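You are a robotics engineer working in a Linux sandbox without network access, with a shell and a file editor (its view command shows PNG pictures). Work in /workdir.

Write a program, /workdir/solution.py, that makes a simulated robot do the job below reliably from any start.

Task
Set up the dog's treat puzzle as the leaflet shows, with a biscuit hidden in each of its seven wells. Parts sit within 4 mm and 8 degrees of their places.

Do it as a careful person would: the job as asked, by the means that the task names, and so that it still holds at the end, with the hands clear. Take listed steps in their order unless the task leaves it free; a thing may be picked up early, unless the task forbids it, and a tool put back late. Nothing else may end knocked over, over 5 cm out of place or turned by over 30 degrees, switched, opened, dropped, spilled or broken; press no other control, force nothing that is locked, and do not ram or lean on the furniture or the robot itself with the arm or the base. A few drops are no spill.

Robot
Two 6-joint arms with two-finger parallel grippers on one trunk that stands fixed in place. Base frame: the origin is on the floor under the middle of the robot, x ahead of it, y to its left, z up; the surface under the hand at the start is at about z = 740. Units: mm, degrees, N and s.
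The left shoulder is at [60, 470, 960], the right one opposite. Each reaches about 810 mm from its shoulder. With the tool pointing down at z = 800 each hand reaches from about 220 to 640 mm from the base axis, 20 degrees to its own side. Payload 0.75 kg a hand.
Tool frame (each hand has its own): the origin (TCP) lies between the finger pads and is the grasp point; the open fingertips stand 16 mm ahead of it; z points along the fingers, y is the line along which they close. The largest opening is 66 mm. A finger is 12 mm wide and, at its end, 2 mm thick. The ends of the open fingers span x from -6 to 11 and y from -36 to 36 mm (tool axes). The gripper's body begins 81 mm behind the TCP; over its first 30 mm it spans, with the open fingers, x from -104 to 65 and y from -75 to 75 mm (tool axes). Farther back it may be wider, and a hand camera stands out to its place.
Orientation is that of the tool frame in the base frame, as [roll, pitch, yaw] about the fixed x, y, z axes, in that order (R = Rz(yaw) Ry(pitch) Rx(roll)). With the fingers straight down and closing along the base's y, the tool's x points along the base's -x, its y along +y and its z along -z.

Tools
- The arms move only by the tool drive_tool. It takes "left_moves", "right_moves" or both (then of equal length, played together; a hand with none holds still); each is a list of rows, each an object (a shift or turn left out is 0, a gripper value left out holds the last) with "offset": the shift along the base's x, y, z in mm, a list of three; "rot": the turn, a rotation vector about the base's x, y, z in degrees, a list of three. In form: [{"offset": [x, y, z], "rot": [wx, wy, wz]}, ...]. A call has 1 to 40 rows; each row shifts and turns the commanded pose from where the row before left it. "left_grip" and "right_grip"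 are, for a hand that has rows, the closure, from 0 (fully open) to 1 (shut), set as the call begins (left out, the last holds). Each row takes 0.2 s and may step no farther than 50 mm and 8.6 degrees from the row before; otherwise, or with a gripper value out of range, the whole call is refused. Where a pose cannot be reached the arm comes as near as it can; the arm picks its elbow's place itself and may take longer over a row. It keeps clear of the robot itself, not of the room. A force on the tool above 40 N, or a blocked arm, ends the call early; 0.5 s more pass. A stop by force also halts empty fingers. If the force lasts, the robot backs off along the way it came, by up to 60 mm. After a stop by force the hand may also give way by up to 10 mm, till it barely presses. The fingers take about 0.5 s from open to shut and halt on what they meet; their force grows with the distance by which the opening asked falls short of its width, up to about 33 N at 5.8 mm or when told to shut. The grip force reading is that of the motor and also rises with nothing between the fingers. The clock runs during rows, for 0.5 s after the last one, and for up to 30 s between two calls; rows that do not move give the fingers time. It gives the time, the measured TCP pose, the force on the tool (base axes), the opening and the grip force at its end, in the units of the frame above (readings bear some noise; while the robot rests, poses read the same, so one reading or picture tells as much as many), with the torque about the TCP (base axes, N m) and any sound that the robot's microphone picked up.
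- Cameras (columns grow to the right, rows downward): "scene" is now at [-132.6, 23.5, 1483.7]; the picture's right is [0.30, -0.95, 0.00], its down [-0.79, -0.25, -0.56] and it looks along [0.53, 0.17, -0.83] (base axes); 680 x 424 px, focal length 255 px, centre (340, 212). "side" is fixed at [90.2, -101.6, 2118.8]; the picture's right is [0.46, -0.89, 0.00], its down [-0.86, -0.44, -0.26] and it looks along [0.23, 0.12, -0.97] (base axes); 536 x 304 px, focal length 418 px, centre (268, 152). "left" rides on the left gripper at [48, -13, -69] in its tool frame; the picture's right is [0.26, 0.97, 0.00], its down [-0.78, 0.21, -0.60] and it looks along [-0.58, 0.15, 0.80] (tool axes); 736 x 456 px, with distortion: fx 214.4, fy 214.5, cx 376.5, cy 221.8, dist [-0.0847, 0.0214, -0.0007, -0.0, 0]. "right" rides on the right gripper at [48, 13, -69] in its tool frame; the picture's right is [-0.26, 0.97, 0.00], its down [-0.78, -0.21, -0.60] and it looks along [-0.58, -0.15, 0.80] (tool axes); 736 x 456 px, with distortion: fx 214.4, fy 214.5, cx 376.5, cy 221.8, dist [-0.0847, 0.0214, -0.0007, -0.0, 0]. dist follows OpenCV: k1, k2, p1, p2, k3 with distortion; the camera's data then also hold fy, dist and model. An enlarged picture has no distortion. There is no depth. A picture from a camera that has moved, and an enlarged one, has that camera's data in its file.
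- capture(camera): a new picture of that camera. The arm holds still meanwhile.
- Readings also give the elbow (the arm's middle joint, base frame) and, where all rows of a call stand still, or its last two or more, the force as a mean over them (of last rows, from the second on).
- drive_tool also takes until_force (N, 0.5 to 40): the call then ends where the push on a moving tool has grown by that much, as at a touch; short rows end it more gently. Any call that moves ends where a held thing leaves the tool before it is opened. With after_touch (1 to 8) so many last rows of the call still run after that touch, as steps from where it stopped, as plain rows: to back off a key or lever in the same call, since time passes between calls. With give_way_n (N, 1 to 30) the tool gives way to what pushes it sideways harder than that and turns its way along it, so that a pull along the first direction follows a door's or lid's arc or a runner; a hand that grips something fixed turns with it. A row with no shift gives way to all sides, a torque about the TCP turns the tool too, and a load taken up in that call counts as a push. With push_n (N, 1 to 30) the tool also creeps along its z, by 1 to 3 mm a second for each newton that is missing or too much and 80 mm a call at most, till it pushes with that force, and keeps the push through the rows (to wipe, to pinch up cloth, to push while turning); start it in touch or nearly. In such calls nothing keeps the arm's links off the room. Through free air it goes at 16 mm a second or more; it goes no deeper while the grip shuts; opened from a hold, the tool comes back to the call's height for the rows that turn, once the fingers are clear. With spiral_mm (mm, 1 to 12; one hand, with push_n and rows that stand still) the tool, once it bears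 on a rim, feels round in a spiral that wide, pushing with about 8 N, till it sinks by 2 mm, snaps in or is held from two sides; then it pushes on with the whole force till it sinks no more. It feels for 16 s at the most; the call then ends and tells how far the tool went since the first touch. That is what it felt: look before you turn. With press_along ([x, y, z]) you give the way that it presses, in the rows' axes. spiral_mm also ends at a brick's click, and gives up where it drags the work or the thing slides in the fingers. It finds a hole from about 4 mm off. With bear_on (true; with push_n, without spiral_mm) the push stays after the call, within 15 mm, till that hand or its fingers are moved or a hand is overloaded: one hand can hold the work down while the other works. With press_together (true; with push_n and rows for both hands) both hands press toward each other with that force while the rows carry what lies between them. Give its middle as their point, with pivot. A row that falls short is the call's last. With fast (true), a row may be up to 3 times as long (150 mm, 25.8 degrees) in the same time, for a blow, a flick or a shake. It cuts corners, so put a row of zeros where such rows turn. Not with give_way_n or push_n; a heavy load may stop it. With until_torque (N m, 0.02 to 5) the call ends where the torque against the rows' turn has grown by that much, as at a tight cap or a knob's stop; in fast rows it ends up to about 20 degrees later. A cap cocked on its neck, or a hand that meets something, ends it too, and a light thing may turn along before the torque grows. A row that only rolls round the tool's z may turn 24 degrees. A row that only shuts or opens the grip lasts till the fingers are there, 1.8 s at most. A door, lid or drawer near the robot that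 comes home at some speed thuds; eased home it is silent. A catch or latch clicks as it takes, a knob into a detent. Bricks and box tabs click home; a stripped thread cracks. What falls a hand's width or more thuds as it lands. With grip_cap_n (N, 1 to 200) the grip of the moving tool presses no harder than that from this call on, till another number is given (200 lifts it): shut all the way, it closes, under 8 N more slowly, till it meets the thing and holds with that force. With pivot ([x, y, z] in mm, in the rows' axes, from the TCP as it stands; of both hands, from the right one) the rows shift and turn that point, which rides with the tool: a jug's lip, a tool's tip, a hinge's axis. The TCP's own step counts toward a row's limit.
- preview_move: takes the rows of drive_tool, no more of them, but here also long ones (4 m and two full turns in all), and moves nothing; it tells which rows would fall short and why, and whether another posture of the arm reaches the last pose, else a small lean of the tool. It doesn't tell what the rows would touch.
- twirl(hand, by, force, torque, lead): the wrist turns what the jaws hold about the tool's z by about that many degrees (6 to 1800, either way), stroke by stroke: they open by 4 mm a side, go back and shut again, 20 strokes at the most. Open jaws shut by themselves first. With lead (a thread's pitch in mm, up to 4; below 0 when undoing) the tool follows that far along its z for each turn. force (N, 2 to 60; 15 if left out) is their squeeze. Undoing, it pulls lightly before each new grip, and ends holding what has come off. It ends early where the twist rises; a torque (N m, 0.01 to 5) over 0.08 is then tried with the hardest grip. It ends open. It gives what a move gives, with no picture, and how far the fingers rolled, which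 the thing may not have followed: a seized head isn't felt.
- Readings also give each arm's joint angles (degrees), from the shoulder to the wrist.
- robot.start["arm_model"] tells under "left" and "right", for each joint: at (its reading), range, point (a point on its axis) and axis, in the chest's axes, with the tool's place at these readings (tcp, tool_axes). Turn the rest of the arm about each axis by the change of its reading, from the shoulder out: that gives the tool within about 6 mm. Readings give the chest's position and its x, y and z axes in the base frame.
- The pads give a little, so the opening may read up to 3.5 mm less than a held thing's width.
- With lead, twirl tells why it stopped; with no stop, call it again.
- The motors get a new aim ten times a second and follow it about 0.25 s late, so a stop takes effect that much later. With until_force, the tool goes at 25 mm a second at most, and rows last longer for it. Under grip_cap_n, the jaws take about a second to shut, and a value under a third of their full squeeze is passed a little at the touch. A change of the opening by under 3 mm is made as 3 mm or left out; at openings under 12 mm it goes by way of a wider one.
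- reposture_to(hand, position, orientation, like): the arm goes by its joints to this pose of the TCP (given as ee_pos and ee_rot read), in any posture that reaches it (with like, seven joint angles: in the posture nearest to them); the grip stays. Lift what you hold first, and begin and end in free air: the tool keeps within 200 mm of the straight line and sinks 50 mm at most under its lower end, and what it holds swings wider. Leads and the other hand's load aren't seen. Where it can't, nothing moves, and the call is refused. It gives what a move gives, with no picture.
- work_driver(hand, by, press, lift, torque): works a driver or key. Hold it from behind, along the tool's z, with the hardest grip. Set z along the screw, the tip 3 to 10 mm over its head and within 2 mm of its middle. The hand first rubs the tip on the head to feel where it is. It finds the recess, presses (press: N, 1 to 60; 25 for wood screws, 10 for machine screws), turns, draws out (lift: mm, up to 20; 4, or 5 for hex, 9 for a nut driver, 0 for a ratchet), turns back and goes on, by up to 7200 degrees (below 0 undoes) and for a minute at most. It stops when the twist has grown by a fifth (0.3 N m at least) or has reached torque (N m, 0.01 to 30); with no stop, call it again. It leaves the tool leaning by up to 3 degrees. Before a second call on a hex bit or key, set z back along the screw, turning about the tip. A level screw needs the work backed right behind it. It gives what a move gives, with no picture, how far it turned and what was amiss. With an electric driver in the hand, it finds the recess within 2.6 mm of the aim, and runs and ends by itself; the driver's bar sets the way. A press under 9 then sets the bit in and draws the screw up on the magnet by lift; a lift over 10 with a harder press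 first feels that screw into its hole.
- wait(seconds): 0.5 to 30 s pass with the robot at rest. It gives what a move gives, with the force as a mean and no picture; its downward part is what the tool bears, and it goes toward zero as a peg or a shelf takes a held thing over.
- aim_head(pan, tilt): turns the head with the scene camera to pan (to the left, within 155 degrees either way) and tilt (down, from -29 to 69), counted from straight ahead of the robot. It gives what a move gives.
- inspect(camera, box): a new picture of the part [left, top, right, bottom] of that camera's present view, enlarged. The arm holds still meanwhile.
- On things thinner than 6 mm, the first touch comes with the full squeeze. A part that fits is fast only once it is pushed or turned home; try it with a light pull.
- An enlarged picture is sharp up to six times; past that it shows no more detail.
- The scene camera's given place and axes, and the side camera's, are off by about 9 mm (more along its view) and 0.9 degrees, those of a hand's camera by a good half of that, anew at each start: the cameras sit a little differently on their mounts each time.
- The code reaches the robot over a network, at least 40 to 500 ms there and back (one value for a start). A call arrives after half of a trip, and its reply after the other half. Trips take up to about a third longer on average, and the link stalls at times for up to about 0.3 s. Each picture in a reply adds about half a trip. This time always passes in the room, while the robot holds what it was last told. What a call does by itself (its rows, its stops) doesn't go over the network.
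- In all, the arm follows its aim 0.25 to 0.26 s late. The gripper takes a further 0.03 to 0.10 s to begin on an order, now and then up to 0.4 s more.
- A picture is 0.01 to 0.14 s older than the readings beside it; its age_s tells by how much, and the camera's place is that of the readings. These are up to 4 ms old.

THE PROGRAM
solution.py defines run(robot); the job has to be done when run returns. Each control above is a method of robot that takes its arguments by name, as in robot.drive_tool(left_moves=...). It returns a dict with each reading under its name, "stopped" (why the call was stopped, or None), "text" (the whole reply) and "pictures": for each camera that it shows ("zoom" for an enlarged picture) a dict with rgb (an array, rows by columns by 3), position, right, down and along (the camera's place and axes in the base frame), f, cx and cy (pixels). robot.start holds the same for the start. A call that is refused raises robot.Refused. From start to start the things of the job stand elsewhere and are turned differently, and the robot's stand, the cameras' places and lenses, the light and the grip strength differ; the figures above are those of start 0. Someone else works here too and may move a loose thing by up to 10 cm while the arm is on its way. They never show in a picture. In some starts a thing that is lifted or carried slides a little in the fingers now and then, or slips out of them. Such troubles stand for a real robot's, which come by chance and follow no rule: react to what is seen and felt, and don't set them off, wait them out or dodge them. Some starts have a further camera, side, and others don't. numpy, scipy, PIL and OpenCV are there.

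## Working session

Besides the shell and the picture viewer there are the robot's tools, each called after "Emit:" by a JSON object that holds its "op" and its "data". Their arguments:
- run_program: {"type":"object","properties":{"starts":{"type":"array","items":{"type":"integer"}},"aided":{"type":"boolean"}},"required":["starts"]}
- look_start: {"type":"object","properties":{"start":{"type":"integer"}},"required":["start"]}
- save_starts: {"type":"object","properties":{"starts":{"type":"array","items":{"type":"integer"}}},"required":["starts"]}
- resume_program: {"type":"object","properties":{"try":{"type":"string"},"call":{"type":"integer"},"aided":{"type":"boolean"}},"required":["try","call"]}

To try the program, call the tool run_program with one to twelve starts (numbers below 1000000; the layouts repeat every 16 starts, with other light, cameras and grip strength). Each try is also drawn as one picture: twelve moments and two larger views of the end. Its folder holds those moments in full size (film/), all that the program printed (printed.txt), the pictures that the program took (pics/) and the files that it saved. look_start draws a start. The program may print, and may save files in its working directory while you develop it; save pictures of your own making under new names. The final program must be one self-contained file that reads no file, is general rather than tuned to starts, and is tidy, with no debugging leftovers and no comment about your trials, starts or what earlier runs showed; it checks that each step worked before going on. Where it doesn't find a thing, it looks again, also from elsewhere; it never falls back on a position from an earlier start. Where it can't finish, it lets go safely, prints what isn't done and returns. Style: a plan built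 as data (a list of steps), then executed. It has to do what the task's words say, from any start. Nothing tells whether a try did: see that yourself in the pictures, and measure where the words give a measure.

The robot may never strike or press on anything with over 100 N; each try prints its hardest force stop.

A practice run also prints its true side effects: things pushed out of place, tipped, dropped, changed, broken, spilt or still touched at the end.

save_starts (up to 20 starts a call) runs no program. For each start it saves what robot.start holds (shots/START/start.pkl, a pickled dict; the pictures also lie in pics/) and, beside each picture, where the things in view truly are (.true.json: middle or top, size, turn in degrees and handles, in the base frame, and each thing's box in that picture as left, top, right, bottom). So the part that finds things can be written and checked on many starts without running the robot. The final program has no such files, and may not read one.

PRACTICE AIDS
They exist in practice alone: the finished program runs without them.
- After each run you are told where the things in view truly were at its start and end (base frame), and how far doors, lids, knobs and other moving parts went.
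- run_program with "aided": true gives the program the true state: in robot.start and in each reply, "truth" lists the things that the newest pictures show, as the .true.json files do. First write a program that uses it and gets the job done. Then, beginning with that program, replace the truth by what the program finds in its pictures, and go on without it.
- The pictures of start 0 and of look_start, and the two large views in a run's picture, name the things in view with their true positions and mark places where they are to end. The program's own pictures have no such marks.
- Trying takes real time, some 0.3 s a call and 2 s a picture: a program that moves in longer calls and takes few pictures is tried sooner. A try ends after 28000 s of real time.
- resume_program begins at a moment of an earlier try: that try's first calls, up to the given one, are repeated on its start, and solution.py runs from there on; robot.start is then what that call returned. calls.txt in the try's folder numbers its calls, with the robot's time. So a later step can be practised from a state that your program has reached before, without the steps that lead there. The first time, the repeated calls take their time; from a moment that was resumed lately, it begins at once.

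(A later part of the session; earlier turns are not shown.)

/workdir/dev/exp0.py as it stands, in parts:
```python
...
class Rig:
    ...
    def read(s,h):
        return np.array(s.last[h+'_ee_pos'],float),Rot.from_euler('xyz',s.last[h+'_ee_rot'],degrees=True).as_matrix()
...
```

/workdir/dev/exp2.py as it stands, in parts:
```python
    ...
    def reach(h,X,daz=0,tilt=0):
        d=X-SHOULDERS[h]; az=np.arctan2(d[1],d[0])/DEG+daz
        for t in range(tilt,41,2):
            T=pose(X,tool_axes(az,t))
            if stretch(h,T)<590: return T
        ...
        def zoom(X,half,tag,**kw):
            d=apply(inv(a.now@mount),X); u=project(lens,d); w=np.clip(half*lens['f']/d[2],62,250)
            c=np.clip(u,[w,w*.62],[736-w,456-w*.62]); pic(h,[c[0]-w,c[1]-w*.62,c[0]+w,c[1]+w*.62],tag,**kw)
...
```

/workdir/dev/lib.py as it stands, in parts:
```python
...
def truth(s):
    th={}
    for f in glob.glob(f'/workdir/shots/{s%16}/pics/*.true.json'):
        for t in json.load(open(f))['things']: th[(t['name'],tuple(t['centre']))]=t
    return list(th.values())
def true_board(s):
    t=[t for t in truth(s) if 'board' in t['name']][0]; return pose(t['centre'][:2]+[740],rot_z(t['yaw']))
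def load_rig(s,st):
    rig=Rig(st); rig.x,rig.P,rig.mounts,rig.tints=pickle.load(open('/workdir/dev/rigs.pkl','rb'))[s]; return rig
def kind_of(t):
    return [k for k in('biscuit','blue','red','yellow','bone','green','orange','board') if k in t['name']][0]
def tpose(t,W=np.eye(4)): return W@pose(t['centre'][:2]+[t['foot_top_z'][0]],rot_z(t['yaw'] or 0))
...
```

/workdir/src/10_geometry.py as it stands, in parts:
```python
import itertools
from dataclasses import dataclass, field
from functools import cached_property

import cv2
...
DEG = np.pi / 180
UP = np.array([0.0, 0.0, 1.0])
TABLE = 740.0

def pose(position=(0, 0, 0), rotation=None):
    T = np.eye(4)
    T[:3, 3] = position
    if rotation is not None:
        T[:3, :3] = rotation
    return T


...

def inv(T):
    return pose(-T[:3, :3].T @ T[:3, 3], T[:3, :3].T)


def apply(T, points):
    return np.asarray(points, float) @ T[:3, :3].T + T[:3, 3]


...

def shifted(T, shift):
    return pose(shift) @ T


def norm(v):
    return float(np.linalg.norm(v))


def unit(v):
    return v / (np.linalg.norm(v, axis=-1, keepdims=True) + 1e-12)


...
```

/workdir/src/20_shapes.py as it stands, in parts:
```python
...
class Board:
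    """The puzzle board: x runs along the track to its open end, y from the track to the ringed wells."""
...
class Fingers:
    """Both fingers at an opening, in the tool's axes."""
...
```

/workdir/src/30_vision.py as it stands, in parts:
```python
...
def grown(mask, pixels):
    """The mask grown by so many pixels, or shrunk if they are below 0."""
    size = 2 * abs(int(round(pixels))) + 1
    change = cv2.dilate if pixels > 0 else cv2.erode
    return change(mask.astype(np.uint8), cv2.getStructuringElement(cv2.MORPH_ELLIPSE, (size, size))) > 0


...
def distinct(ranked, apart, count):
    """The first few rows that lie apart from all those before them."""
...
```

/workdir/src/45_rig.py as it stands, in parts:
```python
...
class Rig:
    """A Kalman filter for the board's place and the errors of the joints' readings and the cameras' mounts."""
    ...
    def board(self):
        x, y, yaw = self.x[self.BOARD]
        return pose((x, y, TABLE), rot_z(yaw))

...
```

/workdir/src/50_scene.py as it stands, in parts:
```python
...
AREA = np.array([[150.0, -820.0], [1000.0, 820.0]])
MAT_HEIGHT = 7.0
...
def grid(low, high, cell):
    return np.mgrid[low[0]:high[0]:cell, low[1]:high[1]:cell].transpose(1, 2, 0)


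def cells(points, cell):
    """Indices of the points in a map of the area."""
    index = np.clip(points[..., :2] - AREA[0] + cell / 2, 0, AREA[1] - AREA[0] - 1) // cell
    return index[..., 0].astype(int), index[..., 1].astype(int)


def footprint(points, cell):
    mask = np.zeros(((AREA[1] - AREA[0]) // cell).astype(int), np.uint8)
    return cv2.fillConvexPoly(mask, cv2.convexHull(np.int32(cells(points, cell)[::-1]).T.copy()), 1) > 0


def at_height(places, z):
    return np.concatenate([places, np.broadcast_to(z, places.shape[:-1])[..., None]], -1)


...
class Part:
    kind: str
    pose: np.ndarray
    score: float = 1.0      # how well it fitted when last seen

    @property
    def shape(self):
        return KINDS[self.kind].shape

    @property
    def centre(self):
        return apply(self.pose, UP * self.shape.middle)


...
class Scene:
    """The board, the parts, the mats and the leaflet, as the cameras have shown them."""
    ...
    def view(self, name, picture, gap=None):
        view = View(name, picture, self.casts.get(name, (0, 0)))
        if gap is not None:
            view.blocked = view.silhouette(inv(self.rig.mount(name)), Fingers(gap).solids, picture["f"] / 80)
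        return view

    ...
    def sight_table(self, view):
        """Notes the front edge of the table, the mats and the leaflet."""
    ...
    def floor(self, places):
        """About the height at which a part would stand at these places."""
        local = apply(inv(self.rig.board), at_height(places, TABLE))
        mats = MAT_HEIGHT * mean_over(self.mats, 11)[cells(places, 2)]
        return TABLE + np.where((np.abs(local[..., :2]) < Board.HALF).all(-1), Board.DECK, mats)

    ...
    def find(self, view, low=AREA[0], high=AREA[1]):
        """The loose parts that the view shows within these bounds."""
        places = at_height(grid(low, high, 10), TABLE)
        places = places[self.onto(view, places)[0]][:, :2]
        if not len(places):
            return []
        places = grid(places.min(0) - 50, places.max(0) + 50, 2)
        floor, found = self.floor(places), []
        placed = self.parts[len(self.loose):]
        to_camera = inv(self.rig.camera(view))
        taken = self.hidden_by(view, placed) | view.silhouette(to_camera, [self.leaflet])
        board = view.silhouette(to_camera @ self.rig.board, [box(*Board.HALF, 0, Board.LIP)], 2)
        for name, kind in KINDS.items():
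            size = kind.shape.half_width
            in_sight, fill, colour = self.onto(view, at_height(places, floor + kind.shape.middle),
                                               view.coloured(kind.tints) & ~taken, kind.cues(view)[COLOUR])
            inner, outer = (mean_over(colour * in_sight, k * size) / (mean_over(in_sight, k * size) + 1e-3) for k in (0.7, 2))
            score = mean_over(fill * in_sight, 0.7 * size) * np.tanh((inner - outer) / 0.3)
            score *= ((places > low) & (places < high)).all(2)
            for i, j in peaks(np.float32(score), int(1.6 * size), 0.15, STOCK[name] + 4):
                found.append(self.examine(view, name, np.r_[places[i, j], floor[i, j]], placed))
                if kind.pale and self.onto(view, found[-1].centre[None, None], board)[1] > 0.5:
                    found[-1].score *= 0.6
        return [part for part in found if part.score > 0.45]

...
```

View /workdir/pics/m1.png

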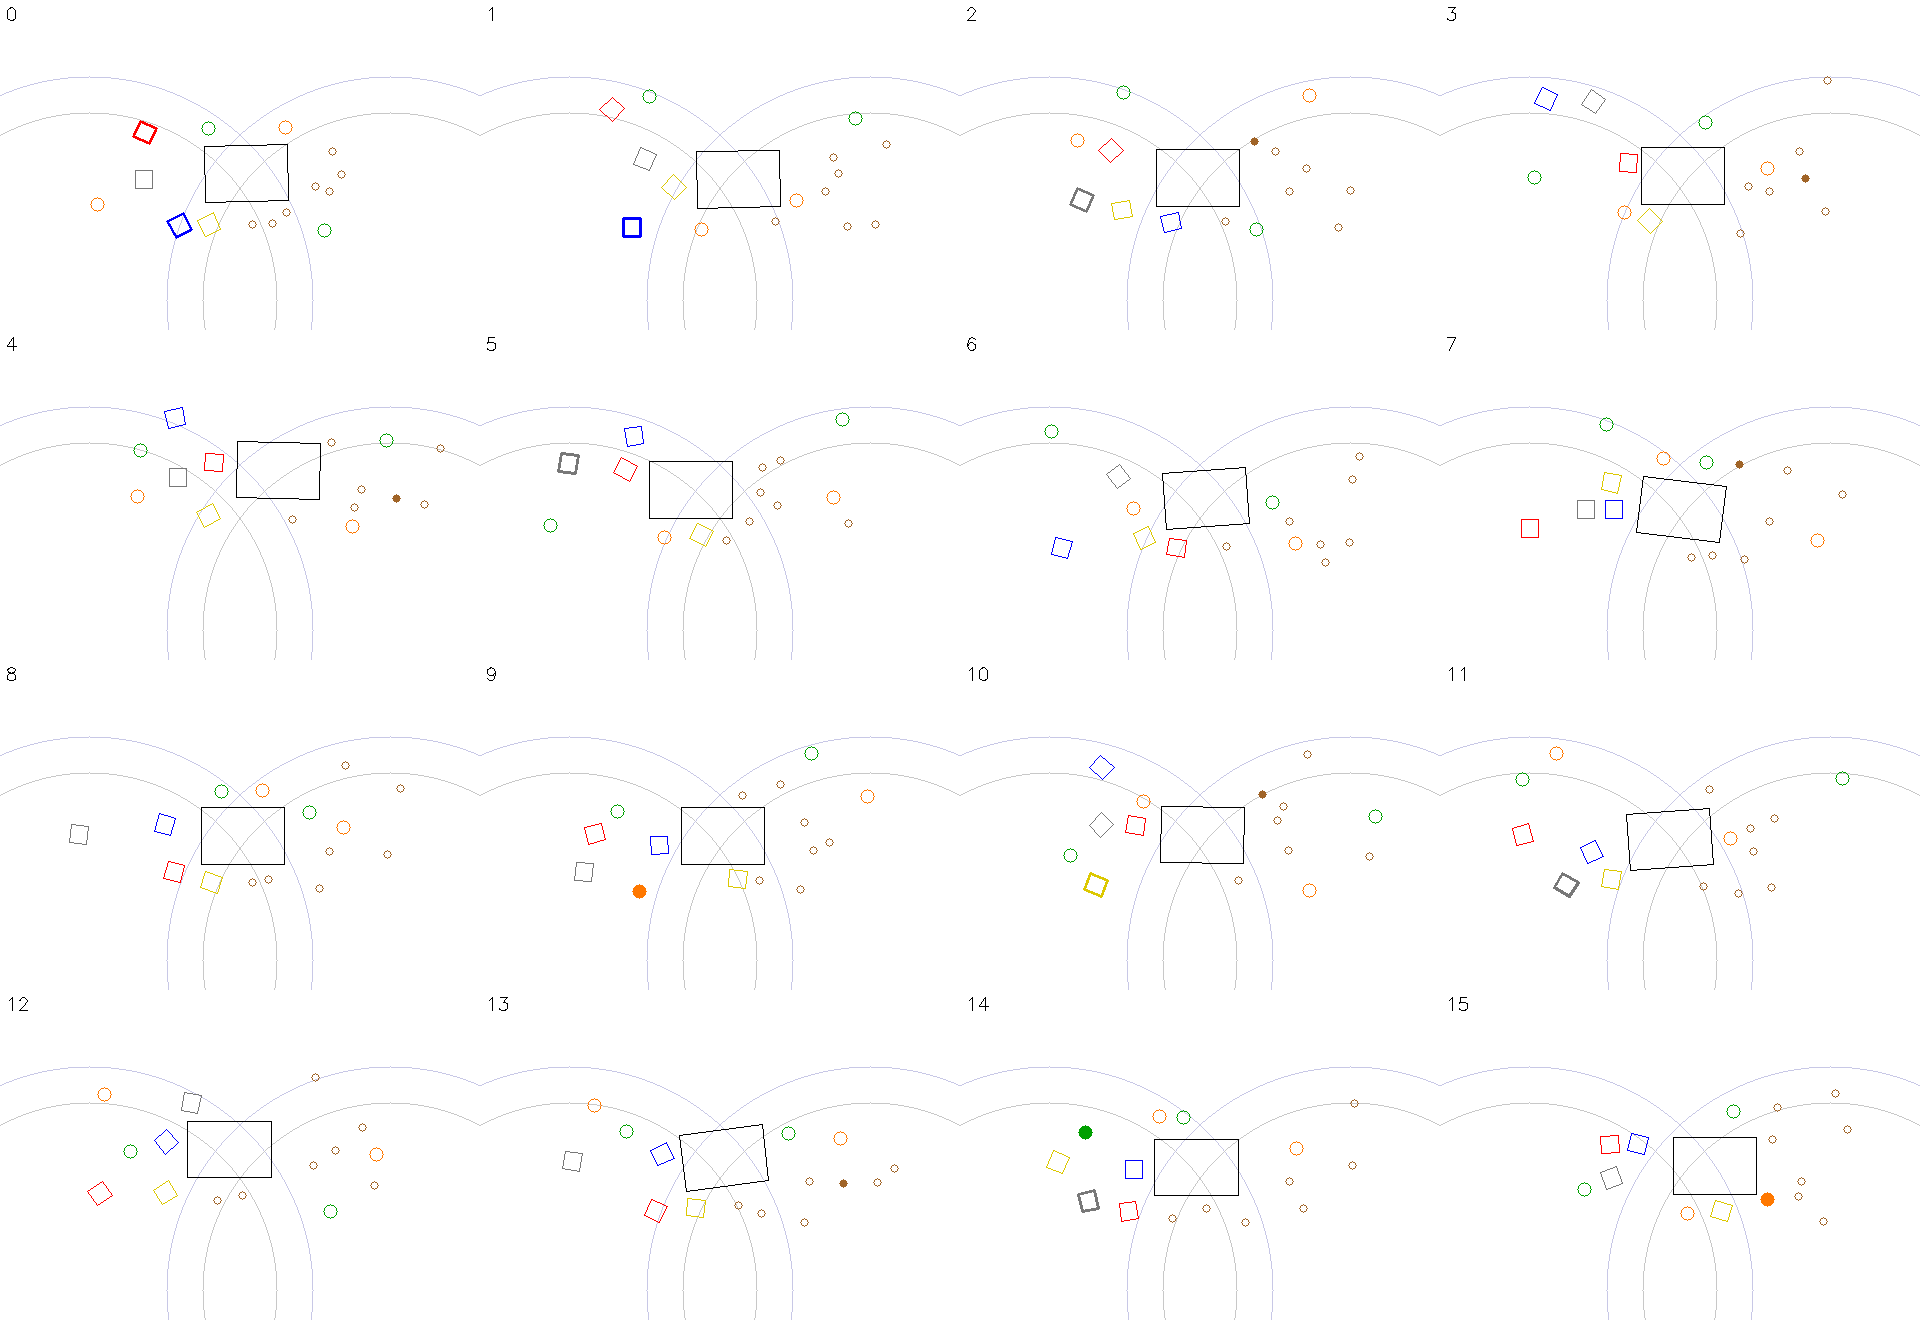

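```bash
cd /workdir && python3 - <<'E'
import cv2,glob,numpy as np
fs=sorted(glob.glob('runs/002_start0/pics/*zoom.png'))
ims=[cv2.resize(cv2.imread(f),(680,424)) for f in fs]
cv2.imwrite('pics/m1.png',np.vstack([np.hstack(ims[:2]),np.hstack(ims[2:4])]))
E
```

```text
(no output)
```

View /workdir/pics/m1.png

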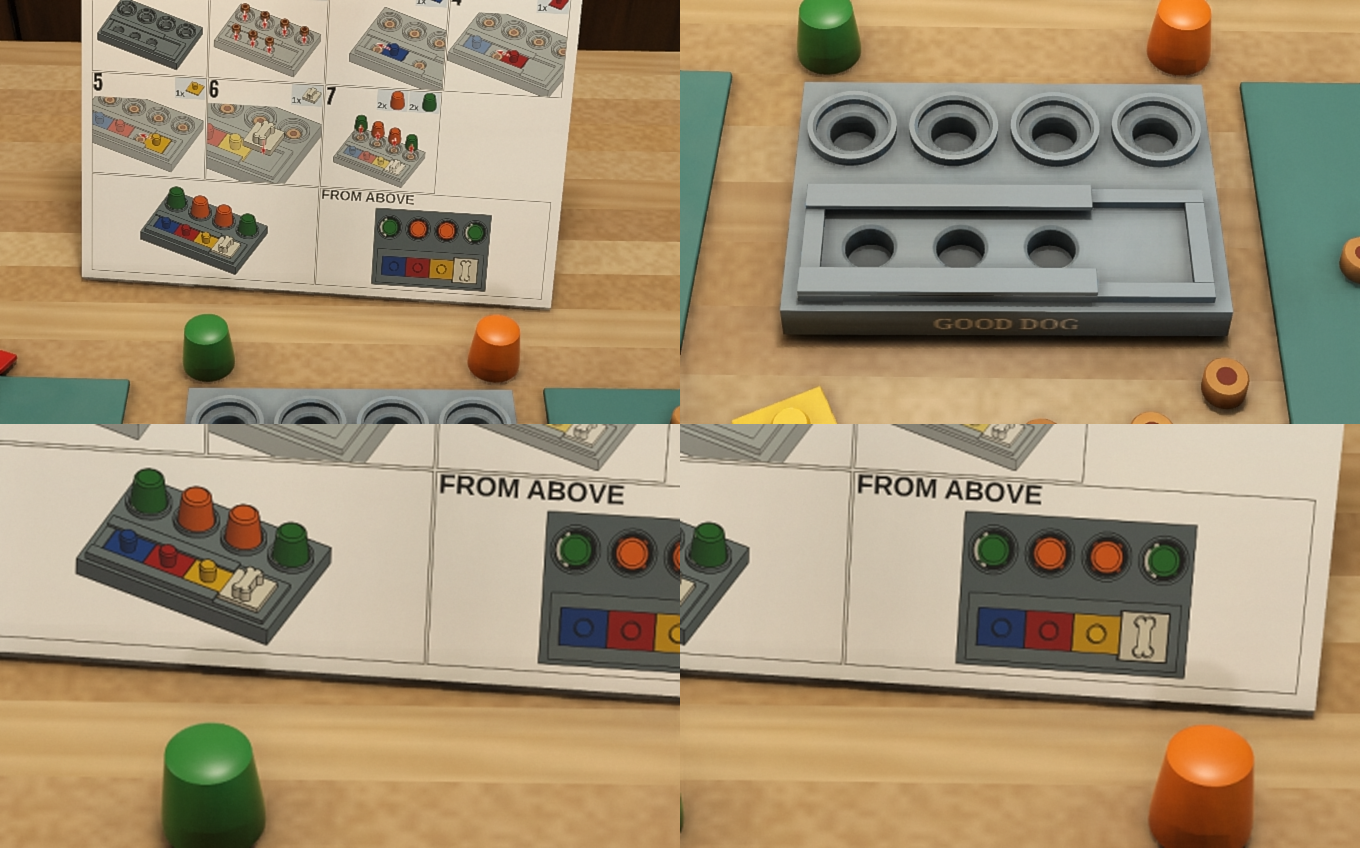

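```bash
cd /workdir && rm -f dev/V.pkl && python3 - <<'E'
import re
p='src/10_geometry.py'; s=open(p).read()
s=s.replace('''from dataclasses import dataclass, field
from functools import cached_property
''','''from dataclasses import dataclass
from functools import cached_property, lru_cache
''')
a=s.index('def pose('); b=s.index('def inv(')
s=s[:a]+'''def pose(position=(0, 0, 0), rotation=np.eye(3)):
    T = np.zeros(np.broadcast_shapes(np.shape(position)[:-1], np.shape(rotation)[:-2]) + (4, 4))
    T[..., :3, :3], T[..., :3, 3], T[..., 3, 3] = rotation, position, 1
    return T


def turn_about(axis, degrees):
    i, j = (axis + 1) % 3, (axis + 2) % 3
    c, s = np.cos(degrees * DEG), np.sin(degrees * DEG)
    R = np.zeros(np.shape(degrees) + (3, 3))
    R[..., axis, axis], R[..., i, i], R[..., j, j], R[..., j, i], R[..., i, j] = 1, c, c, s, -s
    return R


def rot_y(degrees):
    return turn_about(1, degrees)


def rot_z(degrees):
    return turn_about(2, degrees)


'''+s[b:]
s=s.replace('''    return np.asarray(points, float) @ T[:3, :3].T + T[:3, 3]
''','''    if T.ndim > 2:
        return points @ T[:, :3, :3].transpose(0, 2, 1) + T[:, None, :3, 3]
    return np.asarray(points, float) @ T[:3, :3].T + T[:3, 3]
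''')
s=s.replace('''def shifted(T, shift):
    return pose(shift) @ T
''','''def raised(T, height):
    return pose(UP * height) @ T


def spun(T, degrees):
    """The pose turned about its own z."""
    return T @ pose(rotation=rot_z(degrees))
''')
open(p,'w').write(s)
E
cat > src/40_kinematics.py <<'E'
# ---------------------------------------------------------------- the arms

SHOULDERS = {"left": np.array([60.0, 470, 960]), "right": np.array([60.0, -470, 960])}
UPPER_ARM, UPPER_ARM_BEND, FOREARM, HAND_LENGTH = 305.9, 11.31, 300.0, 199.8
FULL_GAP = 66.0


def tool_axes(azimuth, tilt):
    """Fingers down, their tips then swung out by the tilt towards the azimuth; camera underneath."""
    return rot_z(azimuth) @ rot_y(180 - tilt)


def forward(side, q):
    q = np.transpose(q)
    R = rot_z(q[0])
    p = SHOULDERS[side] + (R @ rot_y(q[1] + UPPER_ARM_BEND))[..., 2] * UPPER_ARM
    R = R @ rot_y(q[1] + q[2])
    p = p + R[..., 2] * FOREARM
    R = R @ rot_z(q[3]) @ rot_y(q[4]) @ rot_z(q[5])
    return pose(p + R[..., 2] * HAND_LENGTH, R)


def wrist_of(T):
    return T[..., :3, 3] - T[..., :3, 2] * HAND_LENGTH


def joints(side, T):
    """Joint angles with the elbow up; beyond reach, those of the straight arm."""
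    x, y, z = (wrist_of(T) - SHOULDERS[side]).T
    waist = np.arctan2(y, x) / DEG
    elbow = np.arccos(np.clip((x * x + y * y + z * z - UPPER_ARM ** 2 - FOREARM ** 2) / (2 * UPPER_ARM * FOREARM), -1, 1))
    shoulder = np.arctan2(np.hypot(x, y), z) - np.arctan2(FOREARM * np.sin(elbow), UPPER_ARM + FOREARM * np.cos(elbow))
    M = rot_y(-(shoulder + elbow) / DEG) @ rot_z(-waist) @ T[..., :3, :3]
    return np.stack([waist, shoulder / DEG - UPPER_ARM_BEND, elbow / DEG + UPPER_ARM_BEND,
                     np.arctan2(M[..., 1, 2], M[..., 0, 2]) / DEG, np.arccos(np.clip(M[..., 2, 2], -1, 1)) / DEG,
                     np.arctan2(M[..., 2, 1], -M[..., 2, 0]) / DEG], -1)


def difference(goal, now):
    """Shift (mm) and turn (degrees) from one pose to another, in base axes."""
    turn = Rotation.from_matrix(goal[..., :3, :3] @ np.swapaxes(now[..., :3, :3], -1, -2))
    return np.concatenate([goal[..., :3, 3] - now[..., :3, 3], turn.as_rotvec(degrees=True)], -1)


def line(A, B):
    """Poses on the straight way from A to B."""
    d = np.linspace(0, 1, 12)[:, None] * difference(B, A)
    return pose(A[:3, 3] + d[:, :3], Rotation.from_rotvec(d[:, 3:], degrees=True).as_matrix() @ A[:3, :3])


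def read_pose(reply, side):
    return pose(reply[side + "_ee_pos"], Rotation.from_euler("xyz", reply[side + "_ee_rot"], degrees=True).as_matrix())


E
sed -i '/^def read_pose/,/^$/d' src/45_rig.py && sed -i '1{/^$/d}' src/45_rig.py && head -5 src/45_rig.py
cat > src/47_arm.py <<'E'

class Arm:
    """One arm. Its joints stay behind their aim by their sag and their friction, so the aim leads by as much."""

    SCATTER_ON = np.array([0.02, 0.05, 0.05, 0.12, 0.12, 0.12])     # degrees, of a joint that turns on
    SCATTER_BACK = np.array([0.04, 0.15, 0.10, 0.15, 0.15, 0.15])   # and of one that turns back

    def __init__(self, robot, rig, side):
        self.robot, self.rig, self.side = robot, rig, side
        self.note(robot.start)
        self.aim = self.q
        self.way = np.zeros(6)          # the way each joint last turned
        self.trim = np.zeros((2, 6))    # learnt extra lead, for either way

    def note(self, reply):
        self.read, self.gap = read_pose(reply, self.side), reply[self.side + "_finger_gap"]

    @property
    def q(self):
        return joints(self.side, self.read)

    @property
    def tool(self):
        return self.rig.tool(self.side, self.read)

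    def reading(self, T):
        """What the joints read when the tool truly is there."""
        return joints(self.side, T) - self.rig.x[Rig.JOINTS[self.side]]

    def lead(self, q, way):
        lever = norm((wrist_of(forward(self.side, q)) - SHOULDERS[self.side])[:2])
        sag = np.array([0, -1.8 * lever / 550, -0.2, 0, 0, 0])
        friction = np.array([0.17, 0.22 + lever / 500, 0.36, 0.13, 0.22, 0.15])
        return sag + friction * way + np.where(way > 0, *self.trim)

    def reposture(self, T):
        """Goes to a pose in free air in such a way that the aim is known afterwards."""
        angles = Rotation.from_matrix(T[:3, :3]).as_euler("xyz", degrees=True)
        like = np.insert(joints(self.side, T), 2, 0)
        self.note(self.robot.reposture_to(hand=self.side, position=T[:3, 3].tolist(), orientation=angles.tolist(), like=like.tolist()))
        self.aim, self.way = joints(self.side, T), np.zeros(6)

    def send(self, aims, gap=None, **options):
        """Takes the aim through these joint angles; raises Interrupted if a call ends early."""
        dense = [self.aim]
        for aim in aims:
            d = difference(forward(self.side, aim), forward(self.side, dense[-1]))
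            dense += list(np.linspace(dense[-1], aim, int(max(norm(d[:3]) / 45, norm(d[3:]) / 8)) + 2)[1:])
        poses = forward(self.side, np.array(dense))
        rows = [{"offset": d[:3].tolist(), "rot": d[3:].tolist()} for d in difference(poses[1:], poses[:-1])]
        if gap is not None:
            options[self.side + "_grip"] = float(np.clip(1 - gap / FULL_GAP, 0, 1))
        for first in range(0, len(rows), 40):
            reply = self.robot.drive_tool(**{self.side + "_moves": rows[first:first + 40]}, **options)
            self.note(reply)
            if reply["stopped"]:
                self.aim = self.q + self.lead(self.q, self.way)
                raise Interrupted(reply["stopped"])
        self.aim = dense[-1]

    def drive(self, stretches, step, free=True, **options):
        """Takes the joints' readings along each stretch in turn. A free arm learns from where it ends."""
        at, aims, turned_at_all = self.q, [self.aim], np.zeros(6, bool)
        for stretch in stretches:
            poses = forward(self.side, stretch)
            d = difference(poses[1:], poses[:-1])
            effort = np.r_[0, np.cumsum(np.maximum(np.linalg.norm(d[:, :3], axis=1) / step, np.linalg.norm(d[:, 3:], axis=1) / 5))]
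            eased = (1 - np.cos(np.linspace(0, np.pi, int(1.3 * effort[-1]) + 2)[1:])) / 2 * effort[-1]
            for k, q in enumerate(np.array([np.interp(eased, effort, angles) for angles in stretch.T]).T):
                turning = np.abs(q - at) > 0.02
                self.way = np.where(turning, np.sign(q - at), self.way)
                for goal in (at, q) if k == 0 else (q,):
                    aims.append(np.where(turning, goal + self.lead(goal, self.way), aims[-1]))
                at, turned_at_all = np.where(turning, q, at), turned_at_all | turning
        self.send(aims[1:] + aims[-1:], **options)
        if free:
            short = np.clip(at - self.q, -0.6, 0.6) * turned_at_all * [0.7, 0.7, 0.6, 0.4, 0.4, 0.4]
            self.trim += short * np.where([self.way > 0, self.way < 0], 1, 0.4)

    def follow(self, *stretches, step=30.0, **options):
        self.drive([self.reading(poses) for poses in stretches], step, **options)

    def move(self, goal, step=8.0, at=pose(Fingers.END), yaw_weight=0.2, **options):
        """A short straight move. Joints that would add more error at the given frame than they take away stay still."""
        path = self.reading(line(self.tool, goal))
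        change = path[-1] - path[0]
        J = difference(forward(self.side, path[-1] + 0.01 * np.eye(6)) @ at, forward(self.side, path[-1]) @ at).T / 0.01
        J *= np.array([1, 1, 0.4, 0.3, 0.3, yaw_weight])[:, None]
        options_ = []
        for used in np.array(list(itertools.product((0, 1), repeat=6))):
            A = J * used
            x = np.linalg.solve(A.T @ A + 0.01 * np.eye(6), A.T @ J @ change + 0.01 * used * change)
            scatter = used * np.where(x * self.way > 0, self.SCATTER_ON, self.SCATTER_BACK)
            options_.append((norm(J @ (x - change)) ** 2 + norm(J * scatter) ** 2, x, used))
        _, x, used = min(options_, key=lambda option: option[0])
        path = path[0] + used * (path - path[0] + np.linspace(0, x - change, len(path)))
        self.drive([path], step, **options)

    def settle(self, goal, within, tries=4, at=pose(Fingers.END), yaw_weight=0.2):
        """Moves, again if need be, till the given frame is within so many mm of where the goal has it."""
        for _ in range(tries):
            if norm(difference(goal @ at, self.tool @ at) * [1, 1, 0.4, 0.2, 0.2, yaw_weight]) < within:
                break
            self.move(goal, at=at, yaw_weight=yaw_weight)

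    def set_gap(self, gap, **options):
        self.send([self.aim] * 3, gap, **options)


class Interrupted(Exception):
    """A move ended early: something was in the way, or the load was lost."""


E
cat > src/60_planner.py <<'E'

# ---------------------------------------------------------------- choosing grips and ways

AZIMUTHS = np.arange(0, 360, 10)
JOINT_LOW, JOINT_HIGH = np.array([-150, -60, 38, -100, 18, -130]), np.array([150, 66, 150, 100, 115, 130])


@dataclass(frozen=True)
class Grip:
    """One way to hold a shape, from any azimuth in its axes or only from those listed."""

    tilt: float
    height: float       # of the fingers' ends
    width: float
    force: float
    azimuths: tuple = ()
    beyond: float = 0.0     # how far the ends reach past the shape's axis
    penalty: float = 0.0

    @property
    def wide(self):
        return min(self.width + 17, FULL_GAP)

    @property
    def loose(self):
        return self.width + 7

    def tool(self, azimuth):
        ends = rot_z(azimuth) @ [self.beyond, 0, self.height + 0.06 * abs(self.tilt)]
        return pose(ends, tool_axes(azimuth, self.tilt)) @ pose(-Fingers.END)

    @property
    def costs(self):
        allowed = np.isin(AZIMUTHS, self.azimuths or AZIMUTHS)
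        return np.where(allowed, self.penalty + (self.tilt / 25) ** 2, np.inf)


TILTS = (-20, -10, 0, 5, 10, 15, 20, 25, 30, 35, 40)
GRIPS = {BISCUIT: [Grip(tilt, 7.0, 26, 6) for tilt in TILTS],
         CUP: [Grip(tilt, 26.0, 40, 8) for tilt in TILTS],
         COVER: [Grip(tilt, 13.0, 20, 20) for tilt in TILTS],
         BONE: [Grip(tilt, 18.0, 12, 20, (90, 270), 0.16 * tilt) for tilt in TILTS if tilt <= 25]
         + [Grip(tilt, 17.0, 48, 20, (0, 180), 0.0, 2.0) for tilt in TILTS]}


@lru_cache
def hand_points(gap):
    """Points all over the fingers, the camera and the front of the gripper's body, in the tool's axes."""
    points = []
    for solid in Fingers(gap).solids:
        ends = solid[np.array(list(itertools.combinations(range(len(solid)), 2)))]
        inner = np.vstack([solid, *np.linspace(ends[:, 0], ends[:, 1], 9)])
        points.append(distinct(inner, 5 if solid[:, 2].max() > 0 else 14, 60))
    body = np.mgrid[-108:70:9j, -80:80:8j, -77:-78:1j].reshape(3, -1).T
    side = np.mgrid[70:71:1j, -80:80:8j, -100:-160:3j].reshape(3, -1).T
    camera = np.mgrid[40:66:2j, -30:30:4j, -60:-61:1j].reshape(3, -1).T
    return np.vstack([*points, body, side, camera])


def strain(side, tools):
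    """How awkward these poses are for the arm; infinite beyond its reach."""
    q = joints(side, tools)
    cost = 0.5 * (q[..., 5] / 80) ** 2 + 0.5 * (q[..., 3] / 60) ** 2 + 1.5 * (np.clip(56 - q[..., 2], 0, None) / 18) ** 2
    return np.where(((q > JOINT_LOW) & (q < JOINT_HIGH)).all(-1), cost, np.inf)


@dataclass
class Leg:
    """A part's way in one hand."""

    cost: float
    side: str
    grip: Grip
    azimuth: float      # of the grip, in the part's axes
    target: np.ndarray
    final: bool


class Planner:
    """A map of how high everything but one part stands, and the choices that follow from it."""

    MARGINS = ((1, 0, 8.0), (4, 2, 0.4), (10, 5, 0.12))     # sideways, upward, cost of each mm within them

    def __init__(self, scene, without=None):
        self.scene, self.places = scene, grid(*AREA, 2)
        local = apply(inv(scene.rig.board), at_height(self.places, TABLE))
        z = TABLE + np.maximum(MAT_HEIGHT * scene.mats, Board.height(local[..., 0], local[..., 1]))
        self.bare = (np.abs(local[..., :2]) > Board.HALF).any(2) & (self.places[..., 0] > scene.front)
        for part in scene.loose + scene.fitted:
            for points in (apply(part.pose, solid) for solid in part.shape.solids if part is not without):
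                under = footprint(points, 2)
                z[under], self.bare[under] = np.maximum(z[under], points[:, 2].max()), False
        if len(scene.leaflet):
            foot, slope, under = scene.leaflet[0], scene.leaflet[2] - scene.leaflet[0], footprint(scene.leaflet, 2)
            z[under] = TABLE + slope[2] * np.clip((self.places[under] - foot[:2]) @ slope[:2] / norm(slope[:2]) ** 2, 0, 1)
            self.bare[under] = False
        self.maps = [cv2.dilate(np.float32(z), cv2.getStructuringElement(cv2.MORPH_ELLIPSE, (aside | 1,) * 2)) + up
                     for aside, up, _ in self.MARGINS]

    def depths(self, tools, points):
        """For each margin and each pose: how far the points sink into things."""
        points = apply(tools, points)
        at = cells(points, 2)
        return np.array([(heights[at] - points[..., 2]).max(1) for heights in self.maps])

    def costs(self, side, tools, gap):
        cost = strain(side, tools)
        near = np.isfinite(cost)
        if near.any():
            cost[near] += np.array(self.MARGINS)[:, 2] @ np.clip(self.depths(tools[near], hand_points(gap)), 0, 15)
        return cost

    def table(self, side, shape, T, taking):
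        """The cost of each grip and azimuth for taking or leaving a part at this pose."""
        return np.array([self.costs(side, T @ grip.tool(AZIMUTHS), grip.wide if taking else grip.loose) for grip in GRIPS[shape]])

    def spots(self, shape):
        """Flat free places within both arms' reach, with the cost of being cramped there."""
        edge = grown(self.scene.mats, 3) & ~grown(self.scene.mats, -3)
        room = 2 * cv2.distanceTransform(np.uint8(self.bare & ~edge), cv2.DIST_L2, 5) - shape.radius
        far = np.max([np.linalg.norm(self.places - shoulder[:2], axis=2) for shoulder in SHOULDERS.values()], 0)
        cost = (np.clip(22 - room, 0, None) / 10) ** 2
        usable = (room > 2) & (far < 700)
        ranked = self.places[usable][np.argsort((cost + np.clip(far - 570, 0, None) / 40)[usable])]
        return [(cost[cells(place, 2)], pose(at_height(place, self.scene.floor(place)))) for place in distinct(ranked, 24, 14)]

    def route(self, part, target, relay=True):
        """The first leg of the part's best way to the target: straight there, or to where it can be taken anew."""
        shape, count = part.shape, len(AZIMUTHS)
        own = np.array([grip.costs for grip in GRIPS[shape]])
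        alike = np.arange(0, count, shape.period * count // 360 or 1)

        def turns(table, steps):
            return np.array([np.roll(table, -k, 1) for k in steps])

        def leg(side, costs, steps, place, final):
            k, row, column = np.unravel_index(costs.argmin(), costs.shape)
            return Leg(costs.min(), side, GRIPS[shape][row], AZIMUTHS[column], spun(place, AZIMUTHS[steps[k]]), final)

        take = {side: own + self.table(side, shape, part.pose, True) for side in SHOULDERS}
        leave = {side: turns(self.table(side, shape, target, False), alike) for side in SHOULDERS}
        legs = [leg(side, take[side] + leave[side], alike, target, True) for side in SHOULDERS]
        every = np.arange(count)
        for cramped, spot in self.spots(shape) if relay else ():
            there = {side: turns(self.table(side, shape, spot, True), every) for side in SHOULDERS}
            onward = np.min([(there[side] + own + leave[side].min(0)).min((1, 2)) for side in SHOULDERS], 0)
            legs += [leg(side, take[side] + there[side] + (onward + cramped + 2)[:, None, None], every, spot, False)
                     for side in SHOULDERS]
        return min(legs, key=lambda leg: leg.cost)

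    def way(self, side, start, goal, points):
        """Up, across and down: stretches of poses that keep the points clear of everything."""
        ends = joints(side, np.array([start, goal]))
        share = np.linspace(0, 1, int(np.abs(ends[1] - ends[0]).max()) + 3)
        level = forward(side, ends[0] + share[:, None] * (ends[1] - ends[0]))
        level[:, 2, 3] = start[2, 3] + share * (goal[2, 3] - start[2, 3])
        inward = unit((SHOULDERS[side] - level[:, :3, 3]) * (1, 1, 0)) * np.sin(np.pi * share)[:, None]
        ways = []
        for bend in (0, 60, 120):
            across = pose(bend * inward) @ level
            height = (across[:, 2, 3] + self.depths(across, points)[-1]).max() + 10
            across[:, 2, 3] = np.maximum(across[:, 2, 3], height)
            ways.append((height + 0.5 * bend, across))
        across = min(ways, key=lambda way: way[0])[1]
        return line(start, across[0]), across, line(across[-1], goal)

E
cat > dev/plantest.py <<'E'
from lib import *
for s in (9,10,11,13,14,15,20,21):
    log,ctl,st=pickle.load(open(f'runs/006_start{s}/log.pkl','rb')); rig=load_rig(s,st); sc=Scene(rig); sc.casts=rig.tints
    sc.sight_table(sc.view('scene',log[0]['pic'])); W=rig.board@inv(true_board(s))
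    sc.loose=[Part(kind_of(t),tpose(t,W)) for t in truth(s) if kind_of(t)!='board']; out=[]; t0=time.time()
    steps=[('biscuit',w,20.5) for w in sorted(Board.TRACK_WELLS+Board.RING_WELLS)]+[(k,Board.ENTRY,27) for k in('blue','red','yellow','bone')]+list(zip(('green','orange','orange','green'),Board.RING_WELLS,[27]*4))
    for k,w,z in steps:
        T=rig.board@pose((*w,z))
        for n in range(3):
            c=[(Planner(sc,p).route(p,T),p) for p in sc.loose if p.kind==k]; leg,p=min(c,key=lambda c:c[0].cost)
            out.append(f"{k[:3]}:{leg.side[0]}t{leg.grip.tilt}{'e' if leg.grip.width==48 else ''} {leg.cost:.1f}"+('' if leg.final else f'>{leg.target[:2,3].round()}'))
            p.pose=leg.target
            if leg.final: sc.loose.remove(p); break
    print(s,round(time.time()-t0),' '.join(out))
print(len(hand_points(40)))
E
python3 - <<'E'
p='/workdir/src/50_scene.py'; s=open(p).read()
s=s.replace('''    @property
    def parts(self):
        return self.loose + [Part(kind, self.rig.board @ T) for kind, T in self.placed]
''','''    @property
    def fitted(self):
        return [Part(kind, self.rig.board @ T) for kind, T in self.placed]

    @property
    def parts(self):
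        return self.loose + self.fitted
''').replace("placed = self.parts[len(self.loose):]","placed = self.fitted")
open(p,'w').write(s)
E
python3 dev/plantest.py
```

```text
class Rig:
    """A Kalman filter for the board's place and the errors of the joints' readings and the cameras' mounts."""

    BOARD = np.s_[0:3]
    MOUNT = {"scene": np.s_[3:9], "left": np.s_[9:15], "right": np.s_[15:21]}
9 12 bis:lt20 2.8 bis:rt0 3.3>[292.  32.] bis:lt0 1.3 bis:rt25 3.5 bis:rt15 1.9 bis:rt0 1.3 bis:rt15 3.3 bis:rt25 4.0 blu:lt25 1.8 red:lt0 2.2>[310.  38.] red:rt5 0.0 yel:rt0 0.2 bon:lt0 2.5>[308.  -6.] bon:rt0 0.2 gre:lt5 0.1 ora:lt15 1.0 ora:rt15 0.4 gre:rt30 1.8
10 14 bis:lt20 2.9 bis:rt0 3.2>[318.  12.] bis:lt0 1.2 bis:rt25 3.5 bis:rt15 1.9 bis:rt0 1.3 bis:rt15 3.4 bis:rt30 4.1 blu:lt25 1.2 red:lt25 1.9 yel:lt0 2.1>[308.  16.] yel:rt0 0.0 bon:lt0 2.4>[308.  16.] bon:rt0 0.2 gre:lt10 0.2 ora:lt20 0.6 ora:rt10 1.0 gre:rt5 0.0
11 13 bis:lt10 2.2 bis:rt0 3.3>[300.  10.] bis:lt0 1.3 bis:rt30 3.9 bis:rt20 2.3 bis:rt5 1.4 bis:rt20 2.8 bis:rt5 2.4 blu:lt15 0.5 red:lt15 0.9 yel:lt15 0.7 bon:lt0 3.3>[296. -42.] bon:rt0 0.2 gre:lt5 0.0 ora:lt25 1.2 ora:rt20 0.7 gre:rt10 0.2
13 14 bis:lt10 2.2 bis:lt20 2.8 bis:rt0 4.8>[334.   8.] bis:lt20 2.8 bis:rt15 1.7 bis:rt5 1.2 bis:rt15 4.1 bis:rt10 4.3 blu:lt0 2.1>[310. -16.] blu:rt0 0.1 red:lt0 2.1>[310. -16.] red:rt0 0.0 yel:rt15 0.6 bon:lt0 2.2>[310. -14.] bon:rt0 0.2 gre:lt10 0.2 ora:lt20 0.7 ora:rt20 0.7 gre:rt10 0.2
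14 11 bis:lt0 2.1 bis:lt0 1.3 bis:lt25 3.1 bis:rt20 2.2 bis:rt5 1.4 bis:rt15 2.7 bis:rt5 2.1 blu:lt20 0.9 red:lt0 2.2>[304. -28.] red:rt0 0.0 yel:lt20 1.7 bon:lt0 2.6>[304. -28.] bon:rt0 0.3 gre:lt5 0.0 ora:lt20 0.8 ora:rt15 0.6 gre:lt40 2.6
15 12 bis:rt20 2.7 bis:rt0 1.3 bis:rt10 2.2 bis:rt0 1.3 bis:rt0 1.2 bis:rt15 2.4 bis:rt15 2.5 blu:lt5 4.4>[370. 126.] blu:rt25 2.3 red:lt0 4.4>[370. 126.] red:rt25 2.3 yel:rt0 0.1 bon:lt15 3.5>[ 304. -102.] bon:rt0 0.3 gre:rt20 0.7 ora:rt10 0.2 ora:rt0 0.0 gre:lt0 2.0>[316.  -2.] gre:rt0 0.0
20 11 bis:rt35 5.4 bis:rt20 2.5 bis:rt25 4.1 bis:rt10 1.4 bis:rt0 1.2 bis:rt15 2.9 bis:rt10 3.8 blu:lt-20 inf red:lt25 3.3>[410. -78.] red:rt0 0.1 yel:lt10 2.5>[408.  -6.] yel:rt5 0.2 bon:lt10 2.8>[408.  -6.] bon:rt5 0.3 gre:rt35 3.1 ora:rt25 2.9 ora:lt5 2.7>[394.   0.] ora:rt20 0.6 gre:lt10 2.4>[420.   0.] gre:rt10 0.2
21 14 bis:lt5 2.1 bis:lt25 2.9 bis:rt0 4.3>[348. -12.] bis:lt10 2.3 bis:rt0 3.2>[348. -12.] bis:lt0 1.2 bis:rt0 3.3>[348. -12.] bis:lt5 1.3 bis:rt10 5.2>[348. -12.] bis:lt20 2.9 bis:rt30 3.8 blu:lt20 1.1 red:lt15 0.5 yel:lt15 0.8 bon:lt20 1.1 gre:lt5 0.0 ora:lt10 0.3 ora:rt0 2.8>[356. -16.] ora:lt20 0.8 gre:rt30 1.6
302
```

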